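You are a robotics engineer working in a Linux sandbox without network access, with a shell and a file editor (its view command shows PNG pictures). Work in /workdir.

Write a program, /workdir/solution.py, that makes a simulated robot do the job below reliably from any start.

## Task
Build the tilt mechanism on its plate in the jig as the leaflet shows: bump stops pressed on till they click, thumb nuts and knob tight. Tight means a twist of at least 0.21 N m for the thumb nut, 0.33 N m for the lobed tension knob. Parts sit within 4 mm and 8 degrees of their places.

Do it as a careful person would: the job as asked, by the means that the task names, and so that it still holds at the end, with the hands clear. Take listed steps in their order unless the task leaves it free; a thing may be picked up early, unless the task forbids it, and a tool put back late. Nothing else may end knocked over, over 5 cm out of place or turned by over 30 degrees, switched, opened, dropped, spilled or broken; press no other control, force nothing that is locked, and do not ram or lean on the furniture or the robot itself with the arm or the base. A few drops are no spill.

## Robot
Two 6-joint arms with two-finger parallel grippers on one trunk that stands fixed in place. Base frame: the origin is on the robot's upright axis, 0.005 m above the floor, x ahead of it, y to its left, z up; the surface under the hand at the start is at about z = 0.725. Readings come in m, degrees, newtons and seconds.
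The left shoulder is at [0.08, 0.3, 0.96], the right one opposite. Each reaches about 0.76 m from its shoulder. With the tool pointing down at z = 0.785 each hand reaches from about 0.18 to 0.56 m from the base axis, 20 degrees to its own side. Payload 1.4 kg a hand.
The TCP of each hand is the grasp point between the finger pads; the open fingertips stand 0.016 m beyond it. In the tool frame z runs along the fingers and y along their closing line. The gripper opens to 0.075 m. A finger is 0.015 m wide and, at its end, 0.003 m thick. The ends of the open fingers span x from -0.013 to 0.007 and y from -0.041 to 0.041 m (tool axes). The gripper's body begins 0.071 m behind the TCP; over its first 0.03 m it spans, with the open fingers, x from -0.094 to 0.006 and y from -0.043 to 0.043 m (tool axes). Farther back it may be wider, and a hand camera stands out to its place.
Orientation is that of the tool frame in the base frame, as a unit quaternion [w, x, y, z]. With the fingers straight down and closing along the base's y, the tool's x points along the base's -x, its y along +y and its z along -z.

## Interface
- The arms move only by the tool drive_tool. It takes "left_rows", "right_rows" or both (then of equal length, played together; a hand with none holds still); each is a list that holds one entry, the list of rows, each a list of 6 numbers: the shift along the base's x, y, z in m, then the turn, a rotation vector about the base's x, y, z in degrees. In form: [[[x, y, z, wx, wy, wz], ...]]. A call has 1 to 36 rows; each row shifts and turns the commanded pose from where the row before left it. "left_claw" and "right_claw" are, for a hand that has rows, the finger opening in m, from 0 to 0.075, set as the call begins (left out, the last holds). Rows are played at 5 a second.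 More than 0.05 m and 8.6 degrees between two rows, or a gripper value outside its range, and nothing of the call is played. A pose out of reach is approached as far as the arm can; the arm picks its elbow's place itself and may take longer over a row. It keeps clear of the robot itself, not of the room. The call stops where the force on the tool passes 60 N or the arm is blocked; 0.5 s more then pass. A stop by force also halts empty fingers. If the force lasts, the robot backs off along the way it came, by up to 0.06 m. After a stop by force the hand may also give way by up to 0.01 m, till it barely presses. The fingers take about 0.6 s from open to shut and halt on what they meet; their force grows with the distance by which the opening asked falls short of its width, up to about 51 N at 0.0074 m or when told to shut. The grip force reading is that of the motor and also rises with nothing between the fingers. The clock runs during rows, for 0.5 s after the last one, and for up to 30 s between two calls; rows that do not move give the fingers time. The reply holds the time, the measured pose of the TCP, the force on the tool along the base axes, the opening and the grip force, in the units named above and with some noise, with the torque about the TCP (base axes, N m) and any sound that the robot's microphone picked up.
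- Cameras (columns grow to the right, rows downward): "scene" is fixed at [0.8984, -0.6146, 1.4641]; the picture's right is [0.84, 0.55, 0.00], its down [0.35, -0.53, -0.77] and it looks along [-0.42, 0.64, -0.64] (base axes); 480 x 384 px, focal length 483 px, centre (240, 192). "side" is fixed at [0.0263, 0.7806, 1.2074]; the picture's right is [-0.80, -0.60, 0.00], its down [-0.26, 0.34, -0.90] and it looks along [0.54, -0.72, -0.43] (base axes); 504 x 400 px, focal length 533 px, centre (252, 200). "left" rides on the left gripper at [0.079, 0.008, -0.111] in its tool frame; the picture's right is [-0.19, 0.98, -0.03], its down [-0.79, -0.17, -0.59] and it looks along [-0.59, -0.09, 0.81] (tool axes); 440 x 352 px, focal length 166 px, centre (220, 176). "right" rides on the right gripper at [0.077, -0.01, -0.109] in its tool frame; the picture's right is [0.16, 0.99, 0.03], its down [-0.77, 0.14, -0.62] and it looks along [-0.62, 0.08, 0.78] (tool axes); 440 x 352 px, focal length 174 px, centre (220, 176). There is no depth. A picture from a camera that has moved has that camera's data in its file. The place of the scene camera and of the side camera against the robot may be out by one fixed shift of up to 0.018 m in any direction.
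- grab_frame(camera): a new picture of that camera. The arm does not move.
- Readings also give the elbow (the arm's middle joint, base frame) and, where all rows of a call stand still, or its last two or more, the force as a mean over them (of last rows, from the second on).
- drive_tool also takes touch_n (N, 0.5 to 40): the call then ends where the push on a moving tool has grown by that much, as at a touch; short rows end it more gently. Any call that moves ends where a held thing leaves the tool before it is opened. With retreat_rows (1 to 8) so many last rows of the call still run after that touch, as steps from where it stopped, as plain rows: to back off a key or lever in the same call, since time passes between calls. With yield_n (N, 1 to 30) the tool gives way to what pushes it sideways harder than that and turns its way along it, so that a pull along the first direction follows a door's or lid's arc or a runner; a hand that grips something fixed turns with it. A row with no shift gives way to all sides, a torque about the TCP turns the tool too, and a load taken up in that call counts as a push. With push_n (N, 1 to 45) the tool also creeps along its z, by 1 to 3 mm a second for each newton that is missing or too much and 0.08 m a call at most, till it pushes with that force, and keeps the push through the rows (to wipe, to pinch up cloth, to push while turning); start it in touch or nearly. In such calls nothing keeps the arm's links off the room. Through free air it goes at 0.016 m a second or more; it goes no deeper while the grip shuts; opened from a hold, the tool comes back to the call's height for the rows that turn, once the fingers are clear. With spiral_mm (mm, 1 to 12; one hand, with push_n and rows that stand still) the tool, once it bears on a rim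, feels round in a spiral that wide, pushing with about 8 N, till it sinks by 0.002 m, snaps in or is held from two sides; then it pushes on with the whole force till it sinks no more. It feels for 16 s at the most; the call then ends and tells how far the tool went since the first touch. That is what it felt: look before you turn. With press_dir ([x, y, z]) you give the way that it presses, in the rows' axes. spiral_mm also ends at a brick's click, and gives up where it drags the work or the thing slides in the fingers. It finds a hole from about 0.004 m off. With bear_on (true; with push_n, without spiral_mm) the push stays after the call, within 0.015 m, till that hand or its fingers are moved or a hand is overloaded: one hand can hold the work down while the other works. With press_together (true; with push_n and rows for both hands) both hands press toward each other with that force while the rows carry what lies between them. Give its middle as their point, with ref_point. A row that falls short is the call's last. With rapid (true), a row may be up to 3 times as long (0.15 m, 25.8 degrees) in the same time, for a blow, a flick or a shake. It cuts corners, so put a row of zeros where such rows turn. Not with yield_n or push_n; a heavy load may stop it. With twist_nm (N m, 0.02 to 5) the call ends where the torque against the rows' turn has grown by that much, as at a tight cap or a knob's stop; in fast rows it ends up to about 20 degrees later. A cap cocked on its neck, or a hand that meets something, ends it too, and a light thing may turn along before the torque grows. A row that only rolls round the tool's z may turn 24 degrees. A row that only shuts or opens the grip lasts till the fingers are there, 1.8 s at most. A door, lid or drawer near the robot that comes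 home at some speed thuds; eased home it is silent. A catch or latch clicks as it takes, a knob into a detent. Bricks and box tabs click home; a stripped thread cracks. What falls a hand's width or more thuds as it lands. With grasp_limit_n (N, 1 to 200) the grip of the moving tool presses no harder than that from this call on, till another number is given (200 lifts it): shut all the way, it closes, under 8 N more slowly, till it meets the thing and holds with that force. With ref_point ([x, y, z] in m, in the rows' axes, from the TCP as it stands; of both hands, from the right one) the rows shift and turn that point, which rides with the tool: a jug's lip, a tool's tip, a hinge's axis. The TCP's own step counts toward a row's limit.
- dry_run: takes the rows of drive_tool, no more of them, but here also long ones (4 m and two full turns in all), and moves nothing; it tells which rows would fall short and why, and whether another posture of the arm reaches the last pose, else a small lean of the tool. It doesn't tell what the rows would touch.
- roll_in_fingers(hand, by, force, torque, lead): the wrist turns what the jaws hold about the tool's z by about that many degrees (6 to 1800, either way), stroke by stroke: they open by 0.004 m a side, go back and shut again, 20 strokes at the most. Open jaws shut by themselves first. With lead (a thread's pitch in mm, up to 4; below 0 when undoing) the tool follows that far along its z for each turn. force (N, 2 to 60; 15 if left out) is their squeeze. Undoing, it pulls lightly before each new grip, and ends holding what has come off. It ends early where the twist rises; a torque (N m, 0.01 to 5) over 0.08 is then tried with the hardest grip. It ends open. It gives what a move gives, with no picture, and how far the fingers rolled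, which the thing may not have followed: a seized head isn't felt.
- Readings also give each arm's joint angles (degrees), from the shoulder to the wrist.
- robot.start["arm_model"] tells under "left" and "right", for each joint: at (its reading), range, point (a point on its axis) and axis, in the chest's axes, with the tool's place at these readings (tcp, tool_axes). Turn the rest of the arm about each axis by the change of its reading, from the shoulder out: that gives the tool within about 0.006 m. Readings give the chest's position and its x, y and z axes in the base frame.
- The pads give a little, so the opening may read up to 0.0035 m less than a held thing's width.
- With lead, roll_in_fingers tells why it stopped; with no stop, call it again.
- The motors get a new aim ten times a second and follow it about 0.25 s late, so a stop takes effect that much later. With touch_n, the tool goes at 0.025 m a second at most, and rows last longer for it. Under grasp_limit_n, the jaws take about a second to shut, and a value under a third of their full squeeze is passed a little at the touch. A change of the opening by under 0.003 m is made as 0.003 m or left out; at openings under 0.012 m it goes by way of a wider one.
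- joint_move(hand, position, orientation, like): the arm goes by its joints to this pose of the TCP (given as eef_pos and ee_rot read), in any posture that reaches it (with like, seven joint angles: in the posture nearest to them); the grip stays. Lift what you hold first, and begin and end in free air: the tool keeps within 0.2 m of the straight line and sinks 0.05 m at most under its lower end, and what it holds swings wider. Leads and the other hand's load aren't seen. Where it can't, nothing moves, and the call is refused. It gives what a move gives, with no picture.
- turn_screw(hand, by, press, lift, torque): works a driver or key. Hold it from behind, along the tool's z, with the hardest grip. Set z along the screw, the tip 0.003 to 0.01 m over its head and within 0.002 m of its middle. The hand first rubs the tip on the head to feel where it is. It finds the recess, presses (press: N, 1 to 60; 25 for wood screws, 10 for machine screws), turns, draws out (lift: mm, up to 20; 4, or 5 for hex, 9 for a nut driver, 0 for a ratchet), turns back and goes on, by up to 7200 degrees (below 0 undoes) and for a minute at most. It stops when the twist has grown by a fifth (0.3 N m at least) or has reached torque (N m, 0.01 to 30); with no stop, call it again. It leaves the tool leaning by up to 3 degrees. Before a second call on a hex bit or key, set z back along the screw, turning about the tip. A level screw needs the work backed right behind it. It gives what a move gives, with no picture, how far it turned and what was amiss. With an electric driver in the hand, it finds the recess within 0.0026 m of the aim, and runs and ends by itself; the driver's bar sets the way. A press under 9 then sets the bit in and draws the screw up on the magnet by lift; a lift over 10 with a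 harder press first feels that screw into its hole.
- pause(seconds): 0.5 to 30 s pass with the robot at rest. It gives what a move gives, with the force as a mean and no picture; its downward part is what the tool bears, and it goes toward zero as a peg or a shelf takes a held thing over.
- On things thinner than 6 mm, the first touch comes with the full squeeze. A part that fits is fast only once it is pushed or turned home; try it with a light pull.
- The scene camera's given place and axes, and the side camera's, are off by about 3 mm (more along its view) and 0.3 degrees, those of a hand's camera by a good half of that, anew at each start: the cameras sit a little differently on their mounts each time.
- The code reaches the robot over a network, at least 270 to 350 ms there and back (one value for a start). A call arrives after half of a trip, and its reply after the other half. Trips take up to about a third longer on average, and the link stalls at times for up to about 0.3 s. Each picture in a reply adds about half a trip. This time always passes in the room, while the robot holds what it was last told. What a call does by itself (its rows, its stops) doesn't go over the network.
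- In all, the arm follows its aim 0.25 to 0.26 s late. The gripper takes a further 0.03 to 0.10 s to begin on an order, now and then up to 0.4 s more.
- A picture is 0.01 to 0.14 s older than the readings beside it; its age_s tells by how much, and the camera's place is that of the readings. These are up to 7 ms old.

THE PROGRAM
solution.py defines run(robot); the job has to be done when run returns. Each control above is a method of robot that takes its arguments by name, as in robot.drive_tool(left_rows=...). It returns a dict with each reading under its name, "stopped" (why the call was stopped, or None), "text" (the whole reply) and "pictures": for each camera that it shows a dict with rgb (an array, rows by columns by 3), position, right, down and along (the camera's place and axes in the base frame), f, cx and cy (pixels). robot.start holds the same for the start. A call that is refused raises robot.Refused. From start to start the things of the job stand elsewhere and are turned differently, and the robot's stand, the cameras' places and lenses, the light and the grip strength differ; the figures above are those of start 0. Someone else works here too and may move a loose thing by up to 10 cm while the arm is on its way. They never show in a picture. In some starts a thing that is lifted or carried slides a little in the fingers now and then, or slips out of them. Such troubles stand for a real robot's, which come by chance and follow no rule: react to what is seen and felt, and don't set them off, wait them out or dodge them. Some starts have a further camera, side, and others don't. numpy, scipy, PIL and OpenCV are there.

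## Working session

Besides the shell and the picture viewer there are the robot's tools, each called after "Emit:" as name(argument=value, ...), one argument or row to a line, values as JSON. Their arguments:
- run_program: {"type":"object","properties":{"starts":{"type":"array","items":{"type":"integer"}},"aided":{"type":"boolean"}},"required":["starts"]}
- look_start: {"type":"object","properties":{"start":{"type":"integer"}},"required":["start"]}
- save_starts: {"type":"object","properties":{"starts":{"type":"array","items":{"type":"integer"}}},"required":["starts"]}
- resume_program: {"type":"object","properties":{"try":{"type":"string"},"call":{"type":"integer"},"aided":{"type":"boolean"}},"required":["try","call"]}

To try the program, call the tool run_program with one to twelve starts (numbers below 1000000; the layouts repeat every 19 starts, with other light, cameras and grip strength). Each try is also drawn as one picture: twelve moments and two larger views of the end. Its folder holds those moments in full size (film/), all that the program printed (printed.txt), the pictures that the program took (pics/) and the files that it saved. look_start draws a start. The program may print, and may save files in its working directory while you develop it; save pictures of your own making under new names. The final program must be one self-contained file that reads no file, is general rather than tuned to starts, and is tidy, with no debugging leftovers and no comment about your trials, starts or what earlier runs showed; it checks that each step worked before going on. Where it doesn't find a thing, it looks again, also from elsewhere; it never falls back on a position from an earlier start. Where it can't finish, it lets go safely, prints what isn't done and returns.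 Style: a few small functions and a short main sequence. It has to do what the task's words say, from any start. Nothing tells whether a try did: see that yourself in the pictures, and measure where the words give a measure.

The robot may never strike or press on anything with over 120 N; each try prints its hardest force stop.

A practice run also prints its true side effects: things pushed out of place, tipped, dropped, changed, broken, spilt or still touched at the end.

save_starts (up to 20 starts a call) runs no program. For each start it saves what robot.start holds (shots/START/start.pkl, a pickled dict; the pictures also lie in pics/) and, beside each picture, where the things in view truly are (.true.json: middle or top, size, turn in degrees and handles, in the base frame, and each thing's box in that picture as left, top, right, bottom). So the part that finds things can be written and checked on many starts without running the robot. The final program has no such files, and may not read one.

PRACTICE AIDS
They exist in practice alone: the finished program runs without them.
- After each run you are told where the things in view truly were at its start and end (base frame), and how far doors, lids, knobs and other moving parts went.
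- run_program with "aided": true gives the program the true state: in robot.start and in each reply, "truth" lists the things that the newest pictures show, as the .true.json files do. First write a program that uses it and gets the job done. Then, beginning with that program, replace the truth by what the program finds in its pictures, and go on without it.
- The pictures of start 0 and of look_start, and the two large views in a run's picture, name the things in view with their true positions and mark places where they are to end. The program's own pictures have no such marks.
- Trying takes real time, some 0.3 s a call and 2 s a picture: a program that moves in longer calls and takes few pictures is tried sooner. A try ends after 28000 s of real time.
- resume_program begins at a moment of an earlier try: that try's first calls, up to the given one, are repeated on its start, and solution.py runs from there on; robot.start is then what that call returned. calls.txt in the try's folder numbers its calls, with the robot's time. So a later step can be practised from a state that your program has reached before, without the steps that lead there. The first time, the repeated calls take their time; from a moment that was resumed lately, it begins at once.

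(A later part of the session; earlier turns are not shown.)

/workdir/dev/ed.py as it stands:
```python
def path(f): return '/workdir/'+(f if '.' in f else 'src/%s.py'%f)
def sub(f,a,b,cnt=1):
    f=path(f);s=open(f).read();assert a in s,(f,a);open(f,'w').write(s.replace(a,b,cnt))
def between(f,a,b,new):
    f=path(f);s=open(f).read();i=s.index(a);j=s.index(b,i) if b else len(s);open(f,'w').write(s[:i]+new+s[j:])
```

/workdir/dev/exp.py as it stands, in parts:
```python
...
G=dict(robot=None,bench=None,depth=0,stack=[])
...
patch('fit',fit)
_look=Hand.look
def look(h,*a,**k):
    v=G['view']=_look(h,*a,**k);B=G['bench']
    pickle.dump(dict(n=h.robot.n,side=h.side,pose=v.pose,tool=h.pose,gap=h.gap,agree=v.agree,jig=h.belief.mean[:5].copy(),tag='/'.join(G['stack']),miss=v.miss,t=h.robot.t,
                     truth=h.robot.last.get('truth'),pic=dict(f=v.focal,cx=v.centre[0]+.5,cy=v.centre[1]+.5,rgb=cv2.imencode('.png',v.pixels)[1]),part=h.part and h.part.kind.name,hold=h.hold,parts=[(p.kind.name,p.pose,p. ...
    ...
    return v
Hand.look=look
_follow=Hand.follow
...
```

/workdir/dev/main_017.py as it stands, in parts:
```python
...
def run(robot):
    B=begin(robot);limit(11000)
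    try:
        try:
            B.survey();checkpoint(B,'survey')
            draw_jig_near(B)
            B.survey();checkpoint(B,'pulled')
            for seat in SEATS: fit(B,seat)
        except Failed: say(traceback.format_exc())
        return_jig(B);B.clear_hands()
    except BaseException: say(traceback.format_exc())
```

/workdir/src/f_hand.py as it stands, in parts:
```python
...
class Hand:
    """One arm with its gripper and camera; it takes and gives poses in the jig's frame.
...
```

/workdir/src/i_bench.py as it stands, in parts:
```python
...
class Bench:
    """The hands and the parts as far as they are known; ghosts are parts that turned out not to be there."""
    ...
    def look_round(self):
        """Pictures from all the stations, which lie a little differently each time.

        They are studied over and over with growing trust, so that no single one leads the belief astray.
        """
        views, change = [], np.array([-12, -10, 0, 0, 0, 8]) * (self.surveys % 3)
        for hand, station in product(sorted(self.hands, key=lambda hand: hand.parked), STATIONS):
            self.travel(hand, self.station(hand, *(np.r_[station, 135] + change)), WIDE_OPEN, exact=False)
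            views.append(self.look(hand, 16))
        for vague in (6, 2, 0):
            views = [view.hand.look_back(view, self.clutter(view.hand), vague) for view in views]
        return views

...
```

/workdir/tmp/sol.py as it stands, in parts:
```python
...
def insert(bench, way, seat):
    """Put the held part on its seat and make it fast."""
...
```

View /workdir/tmp/a.png

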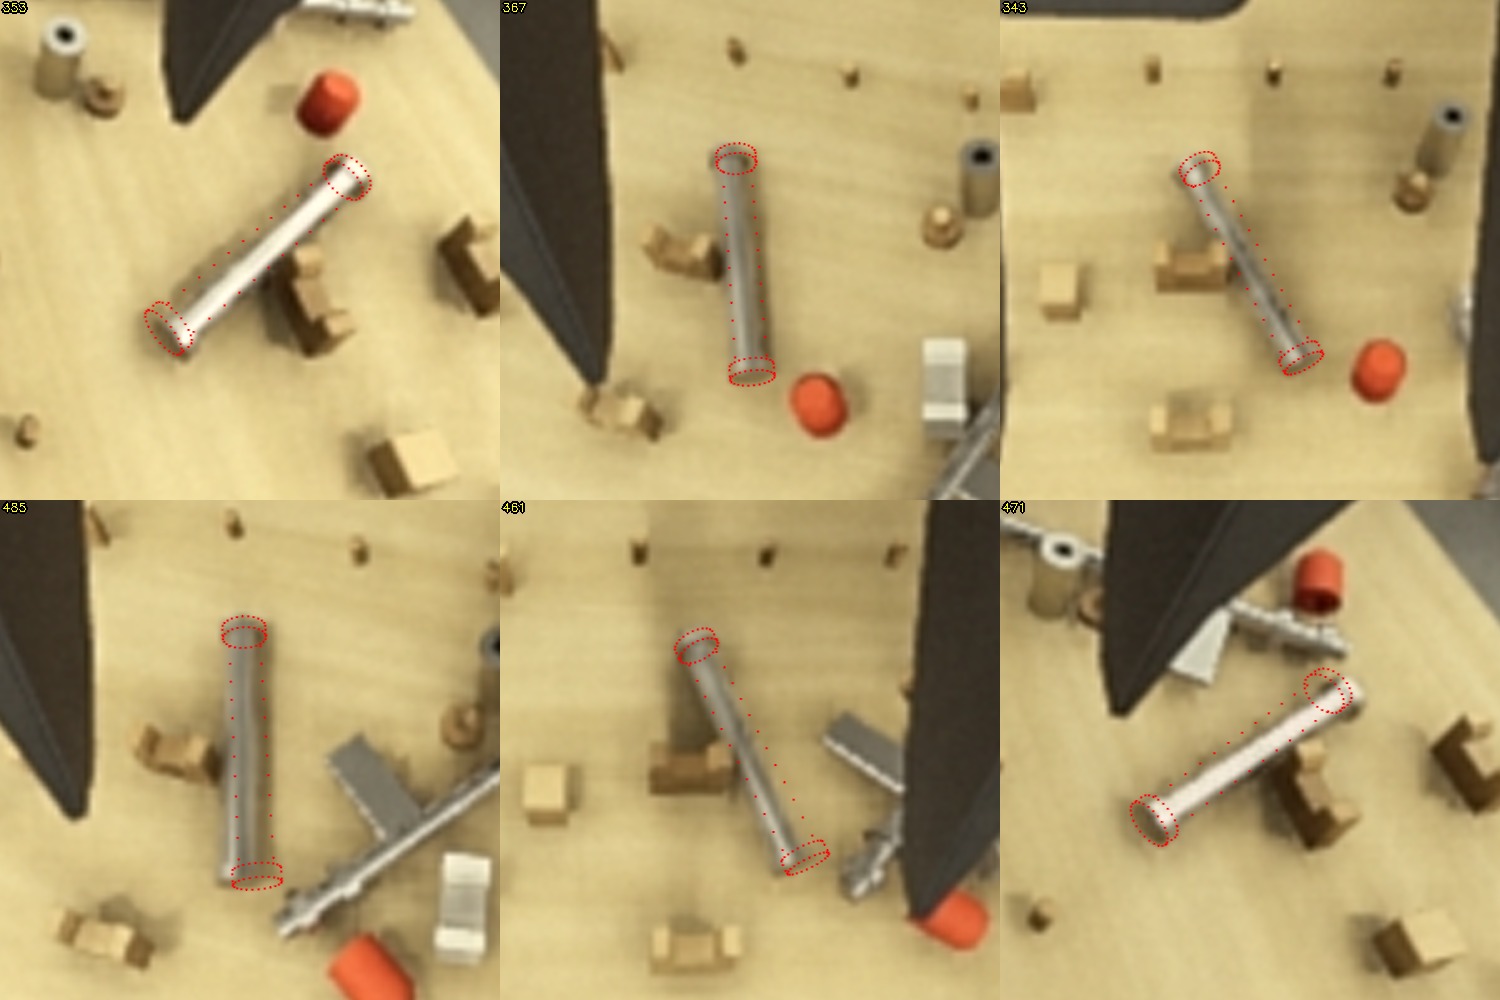

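```bash
cd /workdir; cat src/j_work.py src/k_fit.py src/l_job.py; cat tmp/su4.out
```

```text
from i_bench import *
# ---------------------------------------------------------------- taking and putting down

PEG = Kind("peg", MIRROR, 0, Shape([drum(12, 0, 15)]), [(None, 10 * Z, 12)], SPINS, [SPINS[:1]])


def feel_hold(bench, hand, lifted=True):
    """Look how the part sits in the fingers: it can slide sideways or, once lifted, downward, and the cover can turn."""
    if hand.gap < 3:
        raise Failed(f"the {hand.part.kind.name} has slipped out")
    view, kind = bench.look(hand).without([LONG_STUD_SOLID]), hand.part.kind
    pad, start = hand.pose @ shift(PAD), hand.pose @ hand.hold

    def slipped(steps):
        return np.array([pad @ nudge(step) @ inv(pad) @ start for step in steps])
    slips = [np.r_[-pad[2, :3] if lifted else np.cross(pad[2, :3], Y) * 0.6, 0, 0, 0]]
    slips += [np.r_[0, 0, 0, hand.hold[:3, 2]]] * (kind is COVER)
    for slip in slips[::-1]:
        starts = slipped(np.outer(np.r_[0, -12:13] if slip[3:].any() else np.r_[0, -5:9], slip))
        scores = edge_scores(kind.shape, starts, np.zeros((1, 3)), [view])[:, 0]
        start = starts[scores.argmax() * (scores.max() > max(scores[0] + 0.15, 0.3))]
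    spread = step_between(start, slipped(np.r_[np.diag([0.4, 0.2, 0.3, 0.5, 1.5, 0.5]), 1.5 * np.array(slips)]))
    hand.hold = inv(hand.pose) @ fit_shape(kind.shape, start, [view], spread.T @ spread)[0]


def find_under(bench, hand, part):
    """Look for a part under the hand, where it is thought to lie; returns the view."""
    before, view = copy(part), bench.look(hand)
    part.score, part.pose = locate(part, view)
    if part.score < min(part.kind.sure_score / 2, 0.3):
        bench.lose(part, before)
        raise Failed(f"the {part.kind.name} is not where it was")
    if norm(part.middle - before.middle) > 6 or norm(turn_of(part.pose @ inv(before.pose))) > 9:
        raise Failed(f"the {part.kind.name} lies otherwise than thought")
    return view


def take(bench, way, part):
    """Find a part under the hand, take it the planned way and lift it a little."""
    hand, kind, before = way.hand, part.kind, copy(part)
    gap = opening(hand, bench.ground(part), way.grasp, way.width)
    bench.travel(hand, raised(way.grasp, HOVER), gap)
    view = find_under(bench, hand, part)
    grasp = shift((part.middle - before.middle) * [1, 1, 0]) @ way.grasp
    hand.home_in(raised(grasp, 24), (gap - way.width) / 5)
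    hand.land(raised(grasp, 6), speed=30)
    part.pose = kind.nearest_twin(settle(kind, part.pose, [view, bench.look(hand)])[1], before.pose)
    hand.home_in(shift((part.middle - before.middle) * [1, 1, 0]) @ way.grasp, 1.2)
    hand.go(rest=4, gap=0)
    if not (-9.5 if kind is STOP else -5.5) < hand.gap - way.width < 2.5:
        hand.go(rest=2, gap=gap)
        raise Failed(f"the {kind.name} is not between the fingers")
    hand.part, hand.hold = part, centred(inv(hand.pose) @ part.pose, way.hold, kind)
    feel_hold(bench, hand, lifted=False)
    hand.droop_doubt = 2
    hand.move(raised(hand.pose, 25), speed=50)


def centred(hold, planned, kind):
    """The hold once the pads have drawn the part to their middle and squared it up."""
    pad = carry(inv(planned), PAD)
    line = hold[:3, :3] @ planned[1, :3]
    if kind.round and abs(planned[1, 2]) < 0.5:
        line = unit(Y - hold[1, 2] * hold[:3, 2])
    square = turn(np.degrees(np.cross(line * np.sign(line[1]), Y)))
    at = carry(hold, pad)
    return shift(at * [1, 0, 1]) @ square @ shift(-at) @ hold


def let_go(hand, width):
    """Ease off, open the fingers and rise from the part."""
    if hand.part:
        hand.part.pose, hand.part = hand.pose @ hand.hold, None
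    tool = hand.pose
    hand.go(raised(tool, -1), speed=40)
    hand.go(rest=2, gap=width + 8)
    hand.droop_doubt = 2
    hand.land(raised(tool, 25), speed=40)
    hand.go(raised(tool, HOVER), gap=width + 24)


def set_aside(bench, way):
    """Put the held part down on its spot."""
    hand, part = way.hand, way.hand.part
    bench.travel(hand, raised(way.goal @ inv(hand.hold), 15))
    feel_hold(bench, hand)
    tool = way.goal @ inv(hand.hold)
    hand.home_in(raised(tool, 4), 2)
    hand.go(raised(tool, -2.5), speed=15)
    let_go(hand, way.width)
    rests = np.array([part.kind.nearest_twin(rest, part.pose) for rest in part.rests])
    part.pose = rests[likeness_of(rests, part.pose).argmax()]
    part.score, part.pose = locate(part, bench.look(hand))


def put_back(bench, way):
    """Free the hand of a part that could not be fitted; one that has slipped out is to be looked for."""
    with suppress(Failed):
        if way.hand.gap > 3:
            set_aside(bench, way._replace(goal=way.grasp @ way.hold))
    if way.hand.part:
        bench.lose(way.hand.part)
        let_go(way.hand, way.width)


def rake_in(bench, way, part):
    """Lay the shut fingers on a part that is too far off to grip, and draw it nearer."""
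    hand, before = way.hand, part.middle
    bench.travel(hand, raised(way.grasp, 30), gap=0)
    find_under(bench, hand, part)
    start, end = shift((part.middle - before) * [1, 1, 0]) @ np.array([way.grasp, way.goal])
    hand.home_in(raised(start, 10), 3)
    hand.land(raised(start, -5))
    path = hand.path([start, end], 25)
    hand.follow(path, hand.bearing(path, LIGHT))
    hand.move(raised(end, 60))
    bench.lose(part)


def peg_way(bench, hand, ends):
    """The best hold on a peg or stud on the hand's side of the jig, far from its middle, for moving it to these poses."""
    ground, ways = bench.ground(), []
    for x, y in THIN_PEGS + THICK_PEGS + STUDS:
        if y * hand.shoulder[1] > 0:
            peg = bench.with_failures(Part(PEG, shift([x, y, 0])))
            ways += [way._replace(cost=way.cost + (200 / y) ** 2 + strain(hand, ends @ way.grasp).clip(0, 99).max())
                     for way in all_picks([hand], ground, peg)[:100]]
    if not ways:
        raise Failed("the jig can't be reached")
    return cheapest(ways)


def grips_peg(bench, way):
    hand, gap = way.hand, opening(way.hand, bench.ground(), way.grasp, way.width)
    hand.parked = False
    bench.cross(hand, raised(way.grasp, 25), gap, exact=True)
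    bench.look(hand)
    hand.home_in(way.grasp, 2)
    hand.go(rest=3, gap=0)
    bench.failures.append(way.grasp)
    return hand.gap > 3


def drag_jig(hands, end):
    """Lead the hands that hold the jig on by turns, each pulling the harder the more it trails; returns where the jig got to."""
    starts = poses = np.array([hand.pose for hand in hands])
    pulls = 3 * unit(place_of(end @ starts - starts))
    for stage in paced(np.array([np.eye(4), end]), 70) + [end] * 12:
        for hand, goal, pull in zip(hands, stage @ starts, pulls):
            path = hand.path([goal], 30)
            hand.follow(path, hand.bearing(path, 1, pull - LIGHT * Z))
        poses = np.array([hand.pose for hand in hands])
        pulls = np.clip(pulls + np.clip(place_of(stage @ starts - poses) * [0.09, 0.09, 0], -1.5, 1.5), -13, 13)
        if np.abs(place_of(end @ starts - poses)[:, :2]).max() < 6 or min(hand.gap for hand in hands) < 3:
            break
    before, after = place_of(np.array([starts, poses])) * [1, 1, 0]
    return shift(after.mean(0)) @ turn(Z, heading_of(after[0] - after[1]) - heading_of(before[0] - before[1])) @ shift(-before.mean(0))


def slide_jig(bench, places):
    """Slide the jig to each x, y and heading, by a peg in each hand."""
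    belief, bench.stale = bench.belief, True
    targets = np.array([shift([x, y, belief.mean[2]]) @ turn(Z, heading) for x, y, heading in places])
    for legs in (targets, targets[-1:], targets[-1:]):
        ways = [peg_way(bench, hand, belief.to_jig(legs)) for hand in bench.hands]
        bench.clear_hands()
        if all([grips_peg(bench, way) for way in ways]):
            for target in legs:
                belief.move_jig(drag_jig(bench.hands, belief.to_jig(target)), 5)
        for hand in bench.hands:
            let_go(hand, 16)
            bench.look(hand)
        if norm((belief.mean[[0, 1, 3]] - places[-1]) * [1, 0.7, 4]) < 22:
            bench.failures = []
            return
    raise Failed("the jig does not slide to its place")
from j_work import *
# ---------------------------------------------------------------- fitting

PECKS = plan_points(np.arange(-4, 4.1, 0.5), np.arange(-4, 4.1, 0.5), 0).reshape(-1, 3)
# The mean of so many readings of the twist has to pass the torque by so much, as the joints' friction shows in them.
TWIST_MARGINS = {1: 0.25, 3: 0.12, 8: 0.06}


def offset_from(hand, goal):
    return place_of(hand.pose @ hand.hold - goal)


def is_down(hand, goal, height):
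    """Whether the part is still held, in line with its goal and less than this height over it."""
    offset = offset_from(hand, goal)
    return hand.gap > 3 and norm(offset[:2]) < 4.5 and offset[2] < height


def pecks(bench, hand, seat, goal):
    """Press the held part on the rim of its seat again and again, each time where the way in is most likely to be."""
    odds = 1 / (2 + np.sum(PECKS ** 2, 1)) ** 2
    bench.travel(hand, raised(goal @ inv(hand.hold), seat.rim + 12))
    for attempt in range(12):
        feel_hold(bench, hand)
        tool = shift(PECKS[odds.argmax()]) @ goal @ inv(hand.hold)
        hand.home_in(raised(tool, seat.rim + 4))
        hand.land(raised(tool, seat.rim - 1.5))
        odds *= 1 - 0.8 * np.exp(-np.sum((PECKS - offset_from(hand, goal))[:, :2] ** 2, 1) / 1.2)
        hand.press(min(seat.force, 6), radius=(0, 3, 5)[attempt % 3])
        yield tool
        hand.go(raised(tool, seat.rim + 9), speed=50)
        bench.belief.doubt_jig(0.5)
    raise Failed(f"the {hand.part.kind.name} does not go on")


def lower(hand, goal, tool, height):
    """Bring the held part down in stages to this height over its goal, rubbing it off any shoulder that it catches on."""
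    for _ in range(6):
        stage = max(offset_from(hand, goal)[2] - 20, height)
        hand.land(raised(tool, stage), speed=30)
        if offset_from(hand, goal)[2] > stage + 6.5:
            hand.go(raised(tool, offset_from(hand, goal)[2] - 1), speed=50)
            hand.press(LIGHT, radius=4)
        elif stage == height:
            return


def push_down(hand, seat, goal, tool):
    """Lower a part that is over its rim and press it home; tells whether it got there."""
    lower(hand, goal, tool, -1.5)
    hand.press(seat.force)
    return is_down(hand, goal, min(seat.rim / 2.5, 5))


def swing_cover(bench, hand, seat):
    """Swing the cover round the long stud till its other holes find their studs; returns the tool's pose for its seat."""
    lower(hand, seat.pose, seat.pose @ inv(hand.hold), 20)
    feel_hold(bench, hand)
    for angle in (0, 0.6, -0.6, 0, 1.2, -1.2, 1.8, -1.8):
        tool = shift([*LONG_STUD, 0]) @ turn(Z, angle) @ inv(shift([*LONG_STUD, 0])) @ seat.pose @ inv(hand.hold)
        hand.land(raised(tool, 18), speed=30)
        hand.land(raised(tool, 10))
        hand.press(seat.force)
        if is_down(hand, seat.pose, 9):
            return tool
    raise Failed("the cover does not find its studs")


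def slide_on(bench, hand, seat, goal):
    """Get the held part over the rim of its seat and down to its goal."""
    for tool in pecks(bench, hand, seat, goal):
        if seat.force > 6 and not is_down(hand, goal, seat.rim - 2.5):
            hand.press(seat.force)
        if not is_down(hand, goal, seat.rim - 2.5):
            continue
        if seat.kind is COVER:
            tool = swing_cover(bench, hand, seat)
        if push_down(hand, seat, goal, tool):
            return


def press_till_click(hand, forces):
    for force in forces:
        if "snap" not in hand.heard:
            hand.press(force, shake=force < 25)
    return "snap" in hand.heard


def click_home(bench, hand, part, seat):
    """Press a bump stop that stands on its peg with the shut fingertips till it clicks."""
    top = poke(hand, bench.ground(part), carry(seat.pose, seat.kind.size * Z))
    for _ in range(3):
        bench.travel(hand, raised(top, 25), gap=0)
        bench.look(hand)
        hand.home_in(raised(top, 4))
        hand.go(raised(top, -3), speed=10)
        clicked = press_till_click(hand, (35, 45, 53))
        hand.go(raised(top, HOVER), speed=60)
        if clicked:
            return
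    raise Failed("the bump stop does not click")


def arc_path(hand, tools):
    return paced(np.array([hand.aim] + [hand.belief.reading(hand.side, tool) for tool in tools]), 60)


def start_thread(bench, hand, seat, tools):
    """Set the held nut or knob on its stud and turn it till it holds against a light pull."""
    goal = seat.pose @ turn(Z, heading_of((tools[0] @ hand.hold)[:3, 0]))
    for tool in pecks(bench, hand, seat, goal):
        arc = tools @ inv(tools[0]) @ raised(tool, offset_from(hand, goal)[2] - 1)
        path = arc_path(hand, arc)
        hand.follow(path, hand.bearing(path, 3))
        hand.land(arc[-1])
        low = offset_from(hand, goal)[2]
        hand.land(raised(arc[-1], 11), speed=25)
        if offset_from(hand, goal)[2] < min(low + 4, seat.rim + 0.5):
            hand.go(raised(arc[-1], 1.5), speed=30)
            hand.part.pose, hand.part = hand.pose @ hand.hold, None
            return
        hand.follow(arc_path(hand, raised(arc[::-1], 11)))


def feels_tight(hand, tools, torque):
    """Turn on in small steps; tells whether the twist stays clearly over this torque."""
    twists = []
    for tool in tools:
        hand.go(tool)
        twists.append(hand.read("ft_torque")[2])
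        if any(sum(twists[-count:]) > count * (torque + margin) for count, margin in TWIST_MARGINS.items()):
            return True
    return False


def tighten(bench, hand, seat, tools):
    """Turn a nut or knob down its thread, stroke by stroke; once it resists, try with a new grip whether it is tight."""
    torque, resists = TORQUES[seat.kind], False
    for _ in range(1200 // len(tools)):
        way_back = tools[likeness_of(tools, hand.pose).argmax()::-1]
        hand.glide([hand.aim] * 3 + arc_path(hand, way_back), gap=seat.kind.size[0] + 11)
        bench.look(hand)
        if norm(place_of(hand.pose - tools[0])) > 2:
            hand.home_in(tools[0], 2)
        hand.go(rest=3, gap=0)
        if hand.gap < seat.kind.size[0] / 2:
            break
        if resists and feels_tight(hand, tools[1:9], torque):
            return
        through = hand.follow(arc_path(hand, tools[8 * resists:]), twist_nm=torque + 0.04)
        resists = not through or hand.read("ft_torque")[2] > torque
    let_go(hand, seat.kind.size[0])
    raise Failed(f"the {seat.kind.name} does not get tight")


def insert(bench, way, seat):
    """Put the held part on its seat and make it fast."""
    hand, part = way.hand, way.hand.part
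    hand.heard = ""
    if part.kind in TORQUES:
        tools = stroke(hand, bench.ground(part), seat)
        start_thread(bench, hand, seat, tools)
        tighten(bench, hand, seat, tools)
    else:
        slide_on(bench, hand, seat, way.goal)
    fast = part.kind is not STOP or press_till_click(hand, (15, 22))
    let_go(hand, way.width)
    if not fast:
        click_home(bench, hand, part, seat)
    part.fitted, part.pose = True, way.goal
    bench.look(hand)
from k_fit import *
# ---------------------------------------------------------------- the job

WORK_PLACE = np.array([398., 0, 0])


def move_part(bench, part, seat=None):
    """Make one move with a part, toward its seat or just to where it can stand; tells whether there was one to try."""
    rest = bench.ground(part)
    way, last = plan(bench.hands, rest, bench.with_failures(part), seat)
    rake = raking_way(bench.hands, rest, part) if seat and way.cost + 2 * len(part.failures) > 10 else Way()
    way = cheapest([way, rake])
    if not way.hand:
        return False
    part.moves += 1
    try:
        if way is rake:
            rake_in(bench, way, part)
        elif last and seat:
            take(bench, way, part)
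            insert(bench, way, seat)
        else:
            take(bench, way, part)
            set_aside(bench, way)
    except Failed as reason:
        print(f"Trying anew: {reason}.")
        bench.failures.append(way.grasp)
        if way.hand.part:
            put_back(bench, way)
        elif part in bench.parts and len(part.failures) % 3 == 2:
            bench.lose(part, part)
    return True


def in_lane(part):
    """Whether a part lies on the table between the jig and the robot."""
    return part.middle[0] < -120 and abs(part.middle[1]) < 500


def clear_lane(bench):
    """Lift onto the jig what lies in its way, then stand up what would roll when it is pulled."""
    for _ in range(40):
        while bench.stale or bench.surveys < 2 and bench.missing(*EASIEST_FIRST):
            bench.survey()
        parts = [part for part in bench.loose() if part.moves < 6 and (in_lane(part) or part.kind.round and part.lying)]
        if not any(move_part(bench, part) for part in sorted(parts, key=lambda part: part.lying)):
            return


def draw_jig_near(bench):
    """Pull the jig to where the hands can work upright on it, and ease it off what it may have pushed along."""
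    clear_lane(bench)
    pushing = bench.missing(*EASIEST_FIRST) > 0 or any(map(in_lane, bench.parts))
    slide_jig(bench, [WORK_PLACE - 26 * X] * pushing + [WORK_PLACE])


def neighbours(bench, part, distance):
    """The other loose parts that come this close to a part, as seen from above, and are worth another move."""
    def outline(part):
        return carry(part.pose, part.kind.shape.points)[:, :2]
    return [other for other in bench.loose()
            if other is not part and other.moves < 6 and norm(outline(other)[:, None] - outline(part), axis=-1).min() < distance]


def make_room(bench, part):
    """Move a neighbour of a part that can't be taken; failing that, nudge the part with the jig and look anew."""
    if not any(move_part(bench, other) for other in neighbours(bench, part, 45)):
        bench.ghosts.append(part)
        slide_jig(bench, [WORK_PLACE + 28 * unit(part.middle * [3, 1, 0]), WORK_PLACE])


def fit(bench, seat):
    """Get a part onto its seat, in as many moves as it takes."""
    last_survey = bench.surveys + 5
    for _ in range(16):
        if bench.stale and bench.surveys < last_survey:
            bench.survey()
        parts = sorted((part for part in bench.loose() if part.kind is seat.kind), key=lambda part: norm(part.middle - place_of(seat.pose)))
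        in_way = [part for part in neighbours(bench, Part(seat.kind, seat.pose), 8) if part not in parts]
        if not parts:
            bench.stale = True
        elif not any(move_part(bench, part) for part in in_way) and not any(move_part(bench, part, seat) for part in parts):
            make_room(bench, parts[0])
        if any(part.fitted for part in parts):
            return
    raise Failed(f"a {seat.kind.name} could not be fitted")


def assemble(bench):
    draw_jig_near(bench)
    for seat in SEATS:
        fit(bench, seat)


def return_jig(bench):
    """Push the jig back to where it lay, stopping a little short of the leaflet."""
    if bench.home is not None:
        slide_jig(bench, [(bench.home[0, 3] - 18, bench.home[1, 3], turn_of(bench.home)[2])])


def run(robot):
    bench = Bench(robot)
    for step in (assemble, return_jig, Bench.clear_hands):
        try:
            step(bench)
        except (Failed, robot.Refused) as reason:
            print(f"Not done: {reason}.")
    for seat in SEATS[sum(part.fitted for part in bench.parts):]:
        print(f"Not fitted: a {seat.kind.name}.")
023:19 8/7 m2 a-34 d0.3 o13 | 8/7 m2 a-15 d0.0 o18 | 8/8 m2 a-23 d0.5 o21
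026:22 5/8 m2 a1 d0.5 o5 | 5/8 m2 a6 d0.2 o9 | 5/9 m2 a11 d0.0 o10
021:23 7/5 m3 a-24 d0.5 o8 | 6/5 m2 a-4 d0.0 o7 | 6/5 m2 a-8 d0.2 o9
026:25 13/10 m2 a-20 d0.6 o9 | 13/11 m2 a21 d0.0 o5 | 13/11 m2 a19 d0.1 o9
016:26 17/8 m6 a-44 d0.7 o8 | 16/8 m5 a-2 d0.0 o15 | 15/8 m3 a-5 d0.5 o13
022:27 6/9 m2 a10 d0.5 o9 | 7/10 m2 a31 d0.0 o12 | 7/10 m2 a22 d0.1 o10
```

```bash
cd /workdir && while pgrep -f su4.py >/dev/null; do sleep 5; done; tail -n +7 tmp/su4.out
```

```text
020:29 6/15 m2 a30 d0.0 o8 | 7/14 m3 a19 d0.3 o5 | 7/14 m3 a7 d0.3 o7
026:30 5/4 m2 a-9 d0.4 o7 | 5/5 m2 a-15 d0.2 o16 | 5/4 m2 a3 d0.0 o15
022:32 10/8 m2 a-58 d0.6 o7 | 9/8 m2 a-13 d0.0 o6 | 10/8 m2 a-16 d0.6 o12
016:37 11/9 m2 a26 d0.0 o16 | 11/9 m2 a24 d0.6 o17 | 11/9 m2 a22 d0.6 o14
023:51 6/8 m2 a-13 d0.0 o7 | 7/7 m2 a-52 d0.7 o7 | 7/7 m2 a-43 d0.7 o8
018:62 10/7 m2 a9 d0.7 o8 | 11/7 m2 a16 d0.0 o14 | 11/7 m2 a25 d0.0 o13
018:70 9/8 m2 a7 d0.0 o6 | 10/7 m2 a-8 d0.7 o10 | 33/9 m5 a-24 d6.5 o46
018:89 8/7 m3 a-9 d1.4 o8 | 8/7 m3 a16 d0.0 o8 | 9/7 m3 a15 d0.3 o6
026:20 6/7 m2 a-20 d0.6 o9 | 6/7 m2 a-10 d0.0 o6 | 6/7 m2 a-21 d0.2 o10
023:21 9/7 m2 a2 d0.5 o12 | 9/7 m2 a25 d0.0 o17 | 9/7 m2 a22 d0.1 o20
019:24 10/7 m2 a3 d0.0 o9 | 11/7 m1 a-6 d0.5 o9 | 11/7 m2 a-6 d0.5 o6
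019:28 8/14 m5 a-38 d0.8 o11 | 8/14 m3 a0 d0.0 o12 | 9/14 m3 a-25 d0.3 o13
023:31 5/12 m3 a-36 d0.8 o12 | 5/13 m2 a-15 d0.1 o10 | 5/13 m2 a15 d0.0 o9
023:52 19/10 m4 a21 d0.0 o16 | 19/9 m3 a18 d0.7 o14 | 19/9 m3 a19 d0.6 o14
022:53 8/8 m2 a27 d0.5 o6 | 8/9 m2 a31 d0.0 o14 | 8/9 m2 a32 d0.0 o14
019:54 6/10 m4 a-27 d0.6 o6 | 6/10 m4 a-21 d0.0 o7 | 6/10 m4 a-26 d0.1 o7
020:36 5/9 m2 a-16 d0.7 o9 | 6/9 m3 a21 d0.3 o9 | 5/9 m3 a29 d0.0 o9
021:50 8/13 m2 a-14 d0.7 o8 | 9/14 m2 a-13 d0.0 o10 | 9/13 m2 a-17 d0.2 o9
023:43 9/6 m2 a-9 d0.0 o8 | 10/7 m2 a-21 d0.5 o10 | 10/7 m2 a-16 d0.5 o11
023:47 9/16 m2 a4 d0.8 o9 | 9/15 m2 a7 d0.1 o9 | 9/16 m2 a18 d0.0 o14
023:55 11/10 m4 a20 d0.5 o12 | 13/10 m3 a23 d0.1 o9 | 13/10 m3 a37 d0.0 o9
023:64 11/9 m5 a14 d0.0 o8 | 11/9 m5 a8 d0.8 o15 | 10/10 m6 a-11 d0.7 o13
023:73 7/4 m3 a3 d0.0 o6 | 6/4 m4 a-3 d0.6 o8 | 7/5 m4 a1 d2.7 o7
026:105 7/11 m4 a85 d0.0 o10 | 8/11 m3 a83 d0.8 o18 | 9/11 m3 a82 d0.9 o17
```

```bash
cd /workdir && python3 tmp/su4.py "(16,8,4,2,0)" 70 73 105 64 && python3 - <<'E'
import sys;sys.path.insert(0,'dev')
from ed import *
sub('i_bench','for vague in (6, 2, 0):','for vague in (8, 4, 2, 0):')
sub('dev/exp.py','''_look=Hand.look
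def look(h,*a,**k):
    v=G['view']=_look(h,*a,**k);B=G['bench']
    pickle.dump(dict(n=h.robot.n,''','''_look=Hand.study
def look(h,picture,clutter,vague):
    n=picture.setdefault('n',h.robot.n);v=G['view']=_look(h,picture,clutter,vague);B=G['bench']
    if vague: return v
    pickle.dump(dict(n=n,''')
sub('dev/exp.py','Hand.look=look','Hand.study=look')
E
cat dev/build.py dev/dry.py dev/sm | head -120; cat src/g_plan.py
```

```text
018:70 9/8 m2 a3 d0.0 o6 | 9/8 m2 a-12 d0.7 o10 | 37/10 m5 a-21 d7.1 o46
023:64 11/9 m5 a6 d0.0 o8 | 11/9 m5 a-9 d0.5 o15 | 11/10 m6 a-2 d0.5 o13
023:73 7/4 m3 a12 d0.0 o6 | 6/4 m3 a-27 d0.6 o8 | 7/5 m4 a-18 d2.5 o7
026:105 7/12 m3 a100 d0.0 o10 | 9/11 m3 a82 d0.9 o18 | 8/11 m3 a94 d0.8 o17
"concatenate src/*.py into solution.py (or the file given)"
import glob,re,sys
text='\n\n'.join(re.sub(r'^from [a-l]_\w+ import \*\n','',open(f).read()) for f in sorted(glob.glob('/workdir/src/*.py')))
text=text.replace('miss = view.miss = ','miss = ')
open(sys.argv[1] if sys.argv[1:] else '/workdir/solution.py','w').write(text)
print(text.count('\n'),'lines')
"a kinematic stand-in for the robot to catch crashes and refused rows before a real run"
import sys,pickle,os;sys.path[:0]=['/workdir/src','/workdir/dev','/workdir']
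from i_bench import *
class Dry:
    class Refused(Exception): pass
    def __init__(s,i):
        s.start=pickle.load(open(f'/workdir/shots/{i}/start.pkl','rb'));s.T={};s.M={};s.g={};s.t=0
        for h in('left','right'):
            w,x,y,z=s.start[h+'_ee_rot'];T=shift(1e3*np.array(s.start[h+'_eef_pos']));T[:3,:3]=Rotation.from_quat([x,y,z,w]).as_matrix();s.T[h]=T;s.M[h]=inv(T)@camera_pose(s.start['pictures'][h]);s.g[h]=.075
    def reply(s):
        r=dict(s.start,t=s.t,stopped=None,text='')
        for h,T in s.T.items(): r[h+'_eef_pos']=place_of(T)/1e3;r[h+'_ee_rot']=np.roll(Rotation.from_matrix(T[:3,:3]).as_quat(),1);r[h+'_gripper_width']=s.g[h]
        return r
    def drive_tool(s,**k):
        for h in s.T:
            for r in k.get(h+'_rows',[[]])[0]:
                r=np.array(r);assert norm(r[:3])<=.05 and norm(r[3:])<=8.6,r
                s.T[h]=stepped(s.T[h],r*[1e3,1e3,1e3,1,1,1]);s.t+=.2;q=joint_angles(h,s.T[h])
                if np.minimum(q-JOINT_LOW,JOINT_HIGH-q).min()<-2: print('limit',h,q.round(),place_of(s.T[h]).round())
            s.g[h]=k.get(h+'_claw',s.g[h]) or getattr(s,'w',.012)
        s.t+=.85;return s.reply()
    def dry_run(s,**k): return dict(text="")
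    def pause(s,seconds): s.t+=seconds;return s.reply()
    def grab_frame(s,camera):
        p=dict(s.start['pictures'][camera]);s.t+=.5
        if camera in s.T:
            C=s.T[camera]@s.M[camera];p.update(position=place_of(C)/1e3,right=C[:3,0],down=C[:3,1],along=C[:3,2],rgb=p['rgb']*0+128)
        return {'pictures':{camera:p}}
if __name__=='__main__':
    d=f'/workdir/tmp/dry_start{sys.argv[1]}';i=int(sys.argv[1])%19;os.system(f'rm -rf {d};mkdir -p {d}');os.chdir(d)
    import solution,exp
    D=[pickle.load(open(f'/workdir/tmp/parts_{t}.pkl','rb'))[i] for t in('survey','survey2')]
    def search(B,views):
        j,L=D[int(B.belief.mean[0]<450)]
        if B.belief.mean[0]>450: B.belief.mean[:5]=j
        for n,p in L:
            k=exp.BYNAME[n]
            if sum(q.kind is k for q in B.parts)<sum(s.kind is k for s in SEATS): B.parts.append(Part(k,p))
    lk=Bench.look
    def look(B,h):
        v=lk(B,h);v.agree=99;return v
    Bench.look=look
    Bench.search=search;loc=exp.locate;tk=exp.take;R=Dry(i)
    exp.patch('locate',lambda p,v,*a:(loc(p,v,*a),(.6,p.pose))[1]);st=exp.settle;exp.patch('settle',lambda k,p,v,*a:(st(k,p,v,*a),(.6,p))[1])
    def take(B,way,part):
        R.w=way.width*B.belief.size/1e3;return tk(B,way,part)
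    exp.patch('take',take);solution.take=take
    exp.patch('is_down',lambda *a:True);of=exp.offset_from;exp.patch('offset_from',lambda *a:of(*a)*('start_thread' not in exp.G['stack']));ft=exp.feels_tight;cnt=[0];dt=R.drive_tool
    def drive(**k):
        r=dt(**k);cnt[0]+='twist_nm' in k
        if cnt[0]%4==3: r['left_ft_torque']=r['right_ft_torque']=[0,0,.46]
        if 'click_home' in exp.G['stack']: r['heard']='snap'
        return r
    R.drive_tool=drive
    solution.run(R)
#!/usr/bin/env python3
"summary of runs: sm 013 [starts]"
import sys,glob,re
for d in sorted(glob.glob(f'/workdir/runs/{sys.argv[1]}_*'),key=lambda d:int(re.findall(r'start(\d+)',d)[0])):
    if sys.argv[2:] and re.findall(r'start(\d+)',d)[0] not in sys.argv[2:]: continue
    o=[];last=None;L=open(d+'/log.txt').read().strip().split('\n')
    for l in L:
        w=l.split()
        if 'checkpoint' in l and w[0].isdigit(): o.append(f'{w[4]}@{w[0]}');cpu=' '.join(w[5:])
        elif 'FAILED' in l and (w[0],w[5:])!=last: o.append(f'[{w[0]} '+' '.join(w[6:])+']');last=w[0],w[5:]
        elif '> survey' in l: o.append('S')
        elif '> set_aside' in l: o.append('a')
        elif 'Way(none)' in l and o[-1:]!=['NONE']: o.append('NONE')
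        elif 'left the tool' in l: o.append(f'SLIP@{w[0]}')
        elif 'thud' in l or 'crack' in l: o.append(f'{w[-1].upper()}@{w[0]}')
    print(d.split('/')[-1],' '.join(o),'|',cpu,'|',L[-1][:100],'\n')
from f_hand import *
# ---------------------------------------------------------------- choosing how to move a part

PAD = 8 * Z
LEANS, HEADINGS = np.r_[-40:44:4., 44:66:2.], np.arange(-180, 180, 12.)
ATTITUDES = tool_pose(0 * Z, *np.meshgrid(HEADINGS, LEANS)).reshape(-1, 4, 4)
Way = namedtuple("Way", "cost hand grasp width hold goal", defaults=[np.inf] + [None] * 5)
# How far the closing fingers swivel a part, and how far their pads sit off its middle; a set is used if those before give no way.
ROUGHNESS = [[(0, 0)], [(0, -4), (0, 4), (-20, 0), (20, 0)], [(angle, offset) for angle in (0, -20, 20, -38, 38) for offset in (-8, -4, 0, 6)]]


def cheapest(ways):
    return min(ways, key=lambda way: way.cost, default=Way())


def lean_of(tool):
    return 180 - tilt_of(tool)


def grasps(kind, pose):
    """For each grip the tool poses round a part, and the width that they meet."""
    for line, point, width in kind.grips:
        axis, headings, slant = pose[:3, :3] @ (Z if line is None else line), HEADINGS, np.eye(4)
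        if line is None and abs(axis[2]) < 0.99:
            headings = heading_of(axis) + np.array([0, 180])
        elif line is not None:
            headings, slant = heading_of(axis) + np.array([90, -90]), turn(unit(np.cross(axis, Z)), np.degrees(np.arcsin(axis[2].clip(-1, 1))))
        if tilt_of(slant) < 40:
            tools = tool_pose(0 * Z, *np.meshgrid(headings, LEANS)).reshape(-1, 4, 4)
            yield shift(carry(pose, point)) @ slant @ tools @ shift(-PAD), width


def strain(hand, tools):
    """What speaks against these tool poses for the arm; infinite where they or the room above them are out of reach."""
    slack, elbow = np.minimum(hand.slack(tools), hand.slack(raised(tools, 40)) + 2), hand.angles(tools)[..., 2]
    return np.where(slack < 4, np.inf, np.maximum(25 - slack, 0) ** 2 / 200 + np.maximum(65 - elbow, 0) ** 2 / 700)


def clearance(hand, ground, tools, gap):
    """How far the hand could sink from these poses, and a cost for things that stand close by."""
    tips, rest = hand.points(gap)
    room = np.minimum(ground.headroom(tools, tips, 1) - 1.5, ground.headroom(tools, rest, 3) - 2)
    near = [ground.headroom(tools, points, margin) - np.minimum(room, 0) for points, margin in ((tips, 4), (rest, 9))]
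    return room, np.clip(-near[0] / 3, 0, 1.5) + np.clip(-near[1] / 5, 0, 1.5)


def opening(hand, ground, tool, width):
    """The widest useful opening of the fingers for which there is room at this pose."""
    gaps = width + np.array([24, 18, 12, 8])
    rooms, crowds = np.array([clearance(hand, ground, tool, gap) for gap in gaps]).T
    return gaps[np.argmin(crowds + np.maximum(-rooms, 0) + np.arange(4) / 4)]


def picks(hand, ground, kind, pose, offset):
    """The ways in which a hand can take a part; the pads sit off the middle by the offset, or more on a wide part."""
    ways = []
    for tools, width in grasps(kind, pose):
        tools = shift(offset * max(width / 22, 1) * np.cross(tools[:, :3, 1], Z)) @ tools
        costs = strain(hand, tools) + (lean_of(tools) / 40) ** 2
        tools, costs = tools[costs < np.inf], costs[costs < np.inf]
        room, crowd = clearance(hand, ground, tools, width + 10)
        lifts = np.maximum(-room, 0)
        bites = np.abs(tools[:, 2, :3]) @ [6, 0, 8] - lifts
        ways += [Way(cost, hand, tool, width, inv(tool) @ pose)
                 for cost, tool in zip((costs + crowd + lifts / 5)[bites > 3], raised(tools, lifts)[bites > 3])]
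    return ways


def placing(way, ground, goals, costs, bound):
    """The way with the best of these goals for its part; none if it costs over the bound."""
    tools, best = goals @ inv(way.hold), Way(bound)
    costs = way.cost + costs + strain(way.hand, tools) + (lean_of(tools) / 40) ** 2 + np.where(lean_of(tools) > 72, np.inf, 0)
    for some in np.array_split(np.argsort(costs), len(costs) // 60 + 1)[:12]:
        if costs[some[0]] < best.cost:
            rooms, crowds = np.array([clearance(way.hand, ground, tools[some], way.width + more) for more in (0, 8)]).swapaxes(0, 1)
            totals = np.where(rooms.min(0) < -1, np.inf, costs[some] + crowds.mean(0))
            if totals.min() < best.cost:
                best = way._replace(cost=totals.min(), goal=goals[some[totals.argmin()]])
    return best


def best_way(ways, ground, kind, goals_for):
    """The cheapest of these picks together with a placing; goals_for gives the goals and their costs for a hand and hold."""
    best, tried = Way(), set()
    for way in ways:
        likeness = way.hand, way.width, *(way.hold[:3, 2:] if kind.round else way.hold).round(1).ravel()
        if way.cost < best.cost and likeness not in tried:
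            tried.add(likeness)
            goals, costs = goals_for(way.hand, way.hold)
            if len(goals):
                best = cheapest([best, placing(way, ground, goals, costs, best.cost)])
    return best


def stroke(hand, ground, seat):
    """The longest run of poses through which the upright tool can turn a threaded part clockwise, by whole lobes if it has any."""
    _, point, width = seat.kind.grips[0]
    place = carry(seat.pose, point + PAD + 3 * Z)
    tools = tool_pose(place, heading_of(place - hand.shoulder) + np.arange(120, -121, -6), np.zeros(41))
    free = (hand.slack(tools) > 5) & (hand.angles(tools)[:, 2] > 45) & (clearance(hand, ground, tools, width + 12)[1] < 1)
    runs = [run[free[run]] for run in np.split(np.arange(41), np.flatnonzero(~free))]
    run = max(runs, key=len)
    return tools[run if seat.kind.round else run[:(len(run) - 1) // 10 * 10 + 1]]


def poke(hand, ground, place):
    """A nearly upright pose with the shut fingertips on this place, in which a hard push loads the wrist least."""
    tools = shift(place) @ ATTITUDES[lean_of(ATTITUDES) < 5] @ shift(-16.5 * Z)
    loads = np.array([np.abs(pressing(hand.side, angles)[3:]).max() for angles in hand.angles(tools)])
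    room, crowd = clearance(hand, ground, tools, 0)
    return tools[np.argmin(strain(hand, tools) + crowd + np.maximum(-room, 0) + 20 * loads)]


def onto(seat, ground):
    """Goals on a seat.

    The tool had better stand upright, and must do so to turn a thread, which also takes a long stroke.
    The cover tips in the fingers unless they close along its length.
    """
    goals, strokes = seat.pose @ seat.kind.twins, {}
    most_lean = 9 if seat.kind in TORQUES else 42

    def goals_for(hand, hold):
        leans = lean_of(goals @ inv(hold)) / most_lean
        costs = np.where(leans < 1, 8 * leans ** 2, np.inf) + (seat.kind is COVER) * 12 * hold[1, 0] ** 2
        if seat.kind not in TORQUES:
            return goals, costs
        if hand not in strokes:
            strokes[hand] = len(stroke(hand, ground, seat))
        return goals, costs + ((18 / strokes[hand]) ** 4 if strokes[hand] > 9 else np.inf)
    return goals_for


def free_spots(hands, ground, kind):
    """Level places with room for a part, and a cost for the things round them."""
    spots = plan_points(np.arange(-320, 200, 15.), np.arange(-440, 440, 15.), 0).reshape(-1, 3)
    spots[:, 2] = ground.height(spots)
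    radius = int(kind.size[:2].max() / 2)
    free = (ground.height(spots, radius + 14) == ground.height(spots, -radius - 8)) & np.isin(spots[:, 2], (0, TABLE))
    ahead = place_of(hands[0].belief.to_base(shift(spots)))[:, 0]
    by_lever = (np.abs(spots[:, 0] - 110) < 55 + radius) & (np.abs(spots[:, 1] - 56) < 35 + radius)
    spots = spots[free & ~by_lever & (ahead > 250) & (ahead < 560)]
    crowd = sum(np.clip(ground.height(spots, radius + more) - spots[:, 2], 0, 30) / 50 for more in (25, 45))
    return spots, crowd + 3 * (spots[:, 2] < 0)


def ease(hand, ground, places, lean):
    """What speaks against reaching out to these places with the tool at this lean."""
    tools = tool_pose(places + 20 * Z, heading_of(places - hand.shoulder), lean + 0 * places[:, 0])
    return strain(hand, tools) + np.clip(-clearance(hand, ground, tools, 30)[0], 0, 2 + lean / 10)


def aside(kind, spots, spot_costs, outward=None, dead_ends=()):
    """Goals on many of the cheapest spots and a few others.

    The part stands there, or else it lies unlike in the dead ends and with its top against the spot's outward direction.
    """
    some = np.argsort(spot_costs)[np.unique((np.linspace(0, 0.99, 80) ** 2 * len(spots)).astype(int))]
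    lying = outward is not None
    ups = (kind.rests[kind.rests[:, 2, 2] < 0.5] if lying else kind.twins)[:, 2, :3]
    ups = np.unique(carry(kind.twins[:len(SPINS)], ups).reshape(-1, 3).round(4), axis=0)

    def goals_for(hand, hold):
        poses = ATTITUDES @ hold
        off = np.degrees(np.arccos((poses[:, 2, :3] @ ups.T).max(1).clip(-1, 1)))
        off = np.minimum(off, np.abs(tilt_of(poses) - 90)) if lying and kind.round else off
        poses, off = kind.set_down(poses[off < kind.sway]), off[off < kind.sway]
        drops = np.maximum(1 - carry(poses @ inv(hold), np.concatenate(hand.points(20)))[..., 2].min(1), 0)
        poses, costs = raised(poses, drops), 3 * (off / kind.sway) ** 2 + np.where(drops < 1 + 4 * lying, drops / 2, np.inf)
        costs = spot_costs[some, None] + costs + sum(20 * likeness_of(poses, end) for end in dead_ends)
        if lying:
            facing = outward[some] @ poses[:, :3, 2].T
            costs = costs + 8 * (1 - np.abs(facing) if kind.reversible else 1 + facing) + 25 * (tilt_of(poses) > 135)
        return (shift(spots[some])[:, None] @ poses).reshape(-1, 4, 4), costs.ravel()
    return goals_for


def likeness_of(poses, other):
    return np.exp(-np.sum((poses - other)[..., :3, :3] ** 2, (-1, -2)))


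def all_picks(hands, ground, part, roughness=ROUGHNESS[0]):
    """The picks of both hands, the best first; those like one that has failed on this part cost more."""
    ways = []
    for angle, offset in roughness:
        pose = shift(part.middle) @ turn(Z, angle) @ shift(-part.middle) @ part.pose
        for way in sum((picks(hand, ground, part.kind, pose, offset) for hand in hands), []):
            doubt = abs(angle) / 15 + (offset / 4) ** 2 + sum(2.5 * likeness_of(way.grasp, failure) for failure in part.failures)
            ways.append(way._replace(cost=way.cost + doubt))
    return sorted(ways, key=lambda way: way.cost)


def upright_way(hands, rest, part, seat, ways):
    """The best of these picks that ends on the seat, or else where the part stands better; tells also which of the two."""
    direct = best_way(ways, rest, part.kind, onto(seat, rest)) if seat else Way()
    if direct.cost < 6 or part.kind in (COVER, LEVER, PIN) or not ways:
        return direct, True
    spots, costs = free_spots(hands, rest, part.kind)
    at_seat = [best_way(all_picks([hand], rest, Part(part.kind, seat.pose)), rest, part.kind, onto(seat, rest)).cost
               if seat else 0 for hand in hands]
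    onward = np.min([ease(hand, rest, spots, 0) + cost for hand, cost in zip(hands, at_seat)], 0) - min(*at_seat, 99)
    standing = best_way(ways, rest, part.kind, aside(part.kind, spots, costs + onward.clip(0, 12)))
    return (direct, True) if direct.cost < standing.cost + 4 + 2 * part.moves else (standing, False)


def lying_way(hands, rest, part, seat, ways):
    """The best of these picks that lays the part down so that the next move can stand it up."""
    spots, costs = free_spots(hands, rest, part.kind)
    eases = np.array([ease(hand, rest, spots, 48) for hand in hands])
    outward, tried = unit((spots - np.array([hand.shoulder for hand in hands])[eases.argmin(0)]) * [1, 1, 0]), []
    for _ in range(6):
        goals_for = aside(part.kind, spots, costs + 2 * eases.min(0).clip(0, 12), outward, [way.goal for way in tried])
        way = best_way(ways, rest, part.kind, goals_for)
        laid = Part(part.kind, way.goal)
        if not way.hand or upright_way(hands, rest, laid, seat, all_picks(hands, rest, laid))[0].hand:
            return way
        tried.append(way)
    return tried[part.moves % 6]


def raking_way(hands, rest, part):
    """From which pose to which the nearer hand, rolled on its side to reach farthest, can rake in a part that lies far off."""
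    hand = min(hands, key=lambda hand: norm(part.middle - hand.shoulder))
    outward = (part.middle - hand.shoulder) * [1, 1, 0]
    tools = np.array([tool_pose(part.middle + beyond * unit(outward), heading_of(outward) - roll / 6, lean) @ turn(Z, roll)
                      for beyond, lean, roll in product(range(5, -20, -5), range(56, 76, 2), (90, -90))])
    tools = raised(tools, -Ground(part.solids).headroom(tools, hand.points(0)[0], 0))
    for tool in tools[(hand.slack(tools) > 0) & (norm(outward) > 680)]:
        sweep = shift(np.outer(np.arange(0, -91, -15), unit(outward))) @ tool
        if clearance(hand, rest, sweep, 0)[0].min() > 0:
            return Way(0, hand, sweep[0], goal=sweep[-1])
    return Way()


def plan(hands, rest, part, seat=None):
    """The next move of a part toward its seat, and whether it ends there. With no seat, the part is only to be stood up."""
    plans = []
    for roughness in ROUGHNESS:
        ways = all_picks(hands, rest, part, roughness)
        way, last = upright_way(hands, rest, part, seat, ways)
        if not way.hand and not last:
            way = lying_way(hands, rest, part, seat, ways)
        plans.append((way, last))
        if way.cost < 25:
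            break
    return min(plans, key=lambda pair: pair[0].cost)
```

```bash
cd /workdir && sed -i 's/for vague in (8, 4, 2, 0):/for vague in (6, 2, 0):/' src/i_bench.py && sed -i 's/limit(11000)/limit(9500)/' dev/main_017.py && cp dev/main_017.py solution.py && (time timeout 550 python3 dev/dry.py 3) 2>&1 | tail -5; tail -3 tmp/dry_start3/log.txt | cut -c1-200; grep -c . tmp/dry_start3/log.txt; grep -E "Traceback|Error" tmp/dry_start3/log.txt; grep -c FITTED tmp/dry_start3/log.txt
```

```text
real	0m0.551s
user	0m0.697s
sys	0m0.040s
                 ~~~~~~~~~^^^^^^^^^^
TypeError: look() takes 2 positional arguments but 3 were given

17
Traceback (most recent call last):
TypeError: look() takes 2 positional arguments but 3 were given
0
```

```bash
cd /workdir && python3 - <<'E'
import sys;sys.path.insert(0,'dev')
from ed import *
between('dev/dry.py','    lk=Bench.look','    Bench.search=search','''    lk=Hand.study
    def look(*a):
        v=lk(*a);v.agree=99;return v
    Hand.study=look
''')
E
(time timeout 550 python3 dev/dry.py 3) 2>&1 | tail -5; tail -3 tmp/dry_start3/log.txt | cut -c1-200; grep -c . tmp/dry_start3/log.txt; grep -E "Traceback|Error" tmp/dry_start3/log.txt; grep -c FITTED tmp/dry_start3/log.txt
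```

```text
real	0m44.252s
user	0m52.405s
sys	0m0.325s
 902  1959   look 0 [ 0.  0.  0.  0.  0. -0.]
 903  1964 l cross 20r [-241.7  389.8  193.9] err [-0.  -0.   0.1  0.   0.  -0. ] F [ 1. -1.  1.] gap 40.0   
 904  1967 r cross 12r [-212.4 -487.   193.9] err [-0.  -0.   0.1  0.  -0.   0. ] F [-0. -1. -0.] gap 40.0   
1240
19
```

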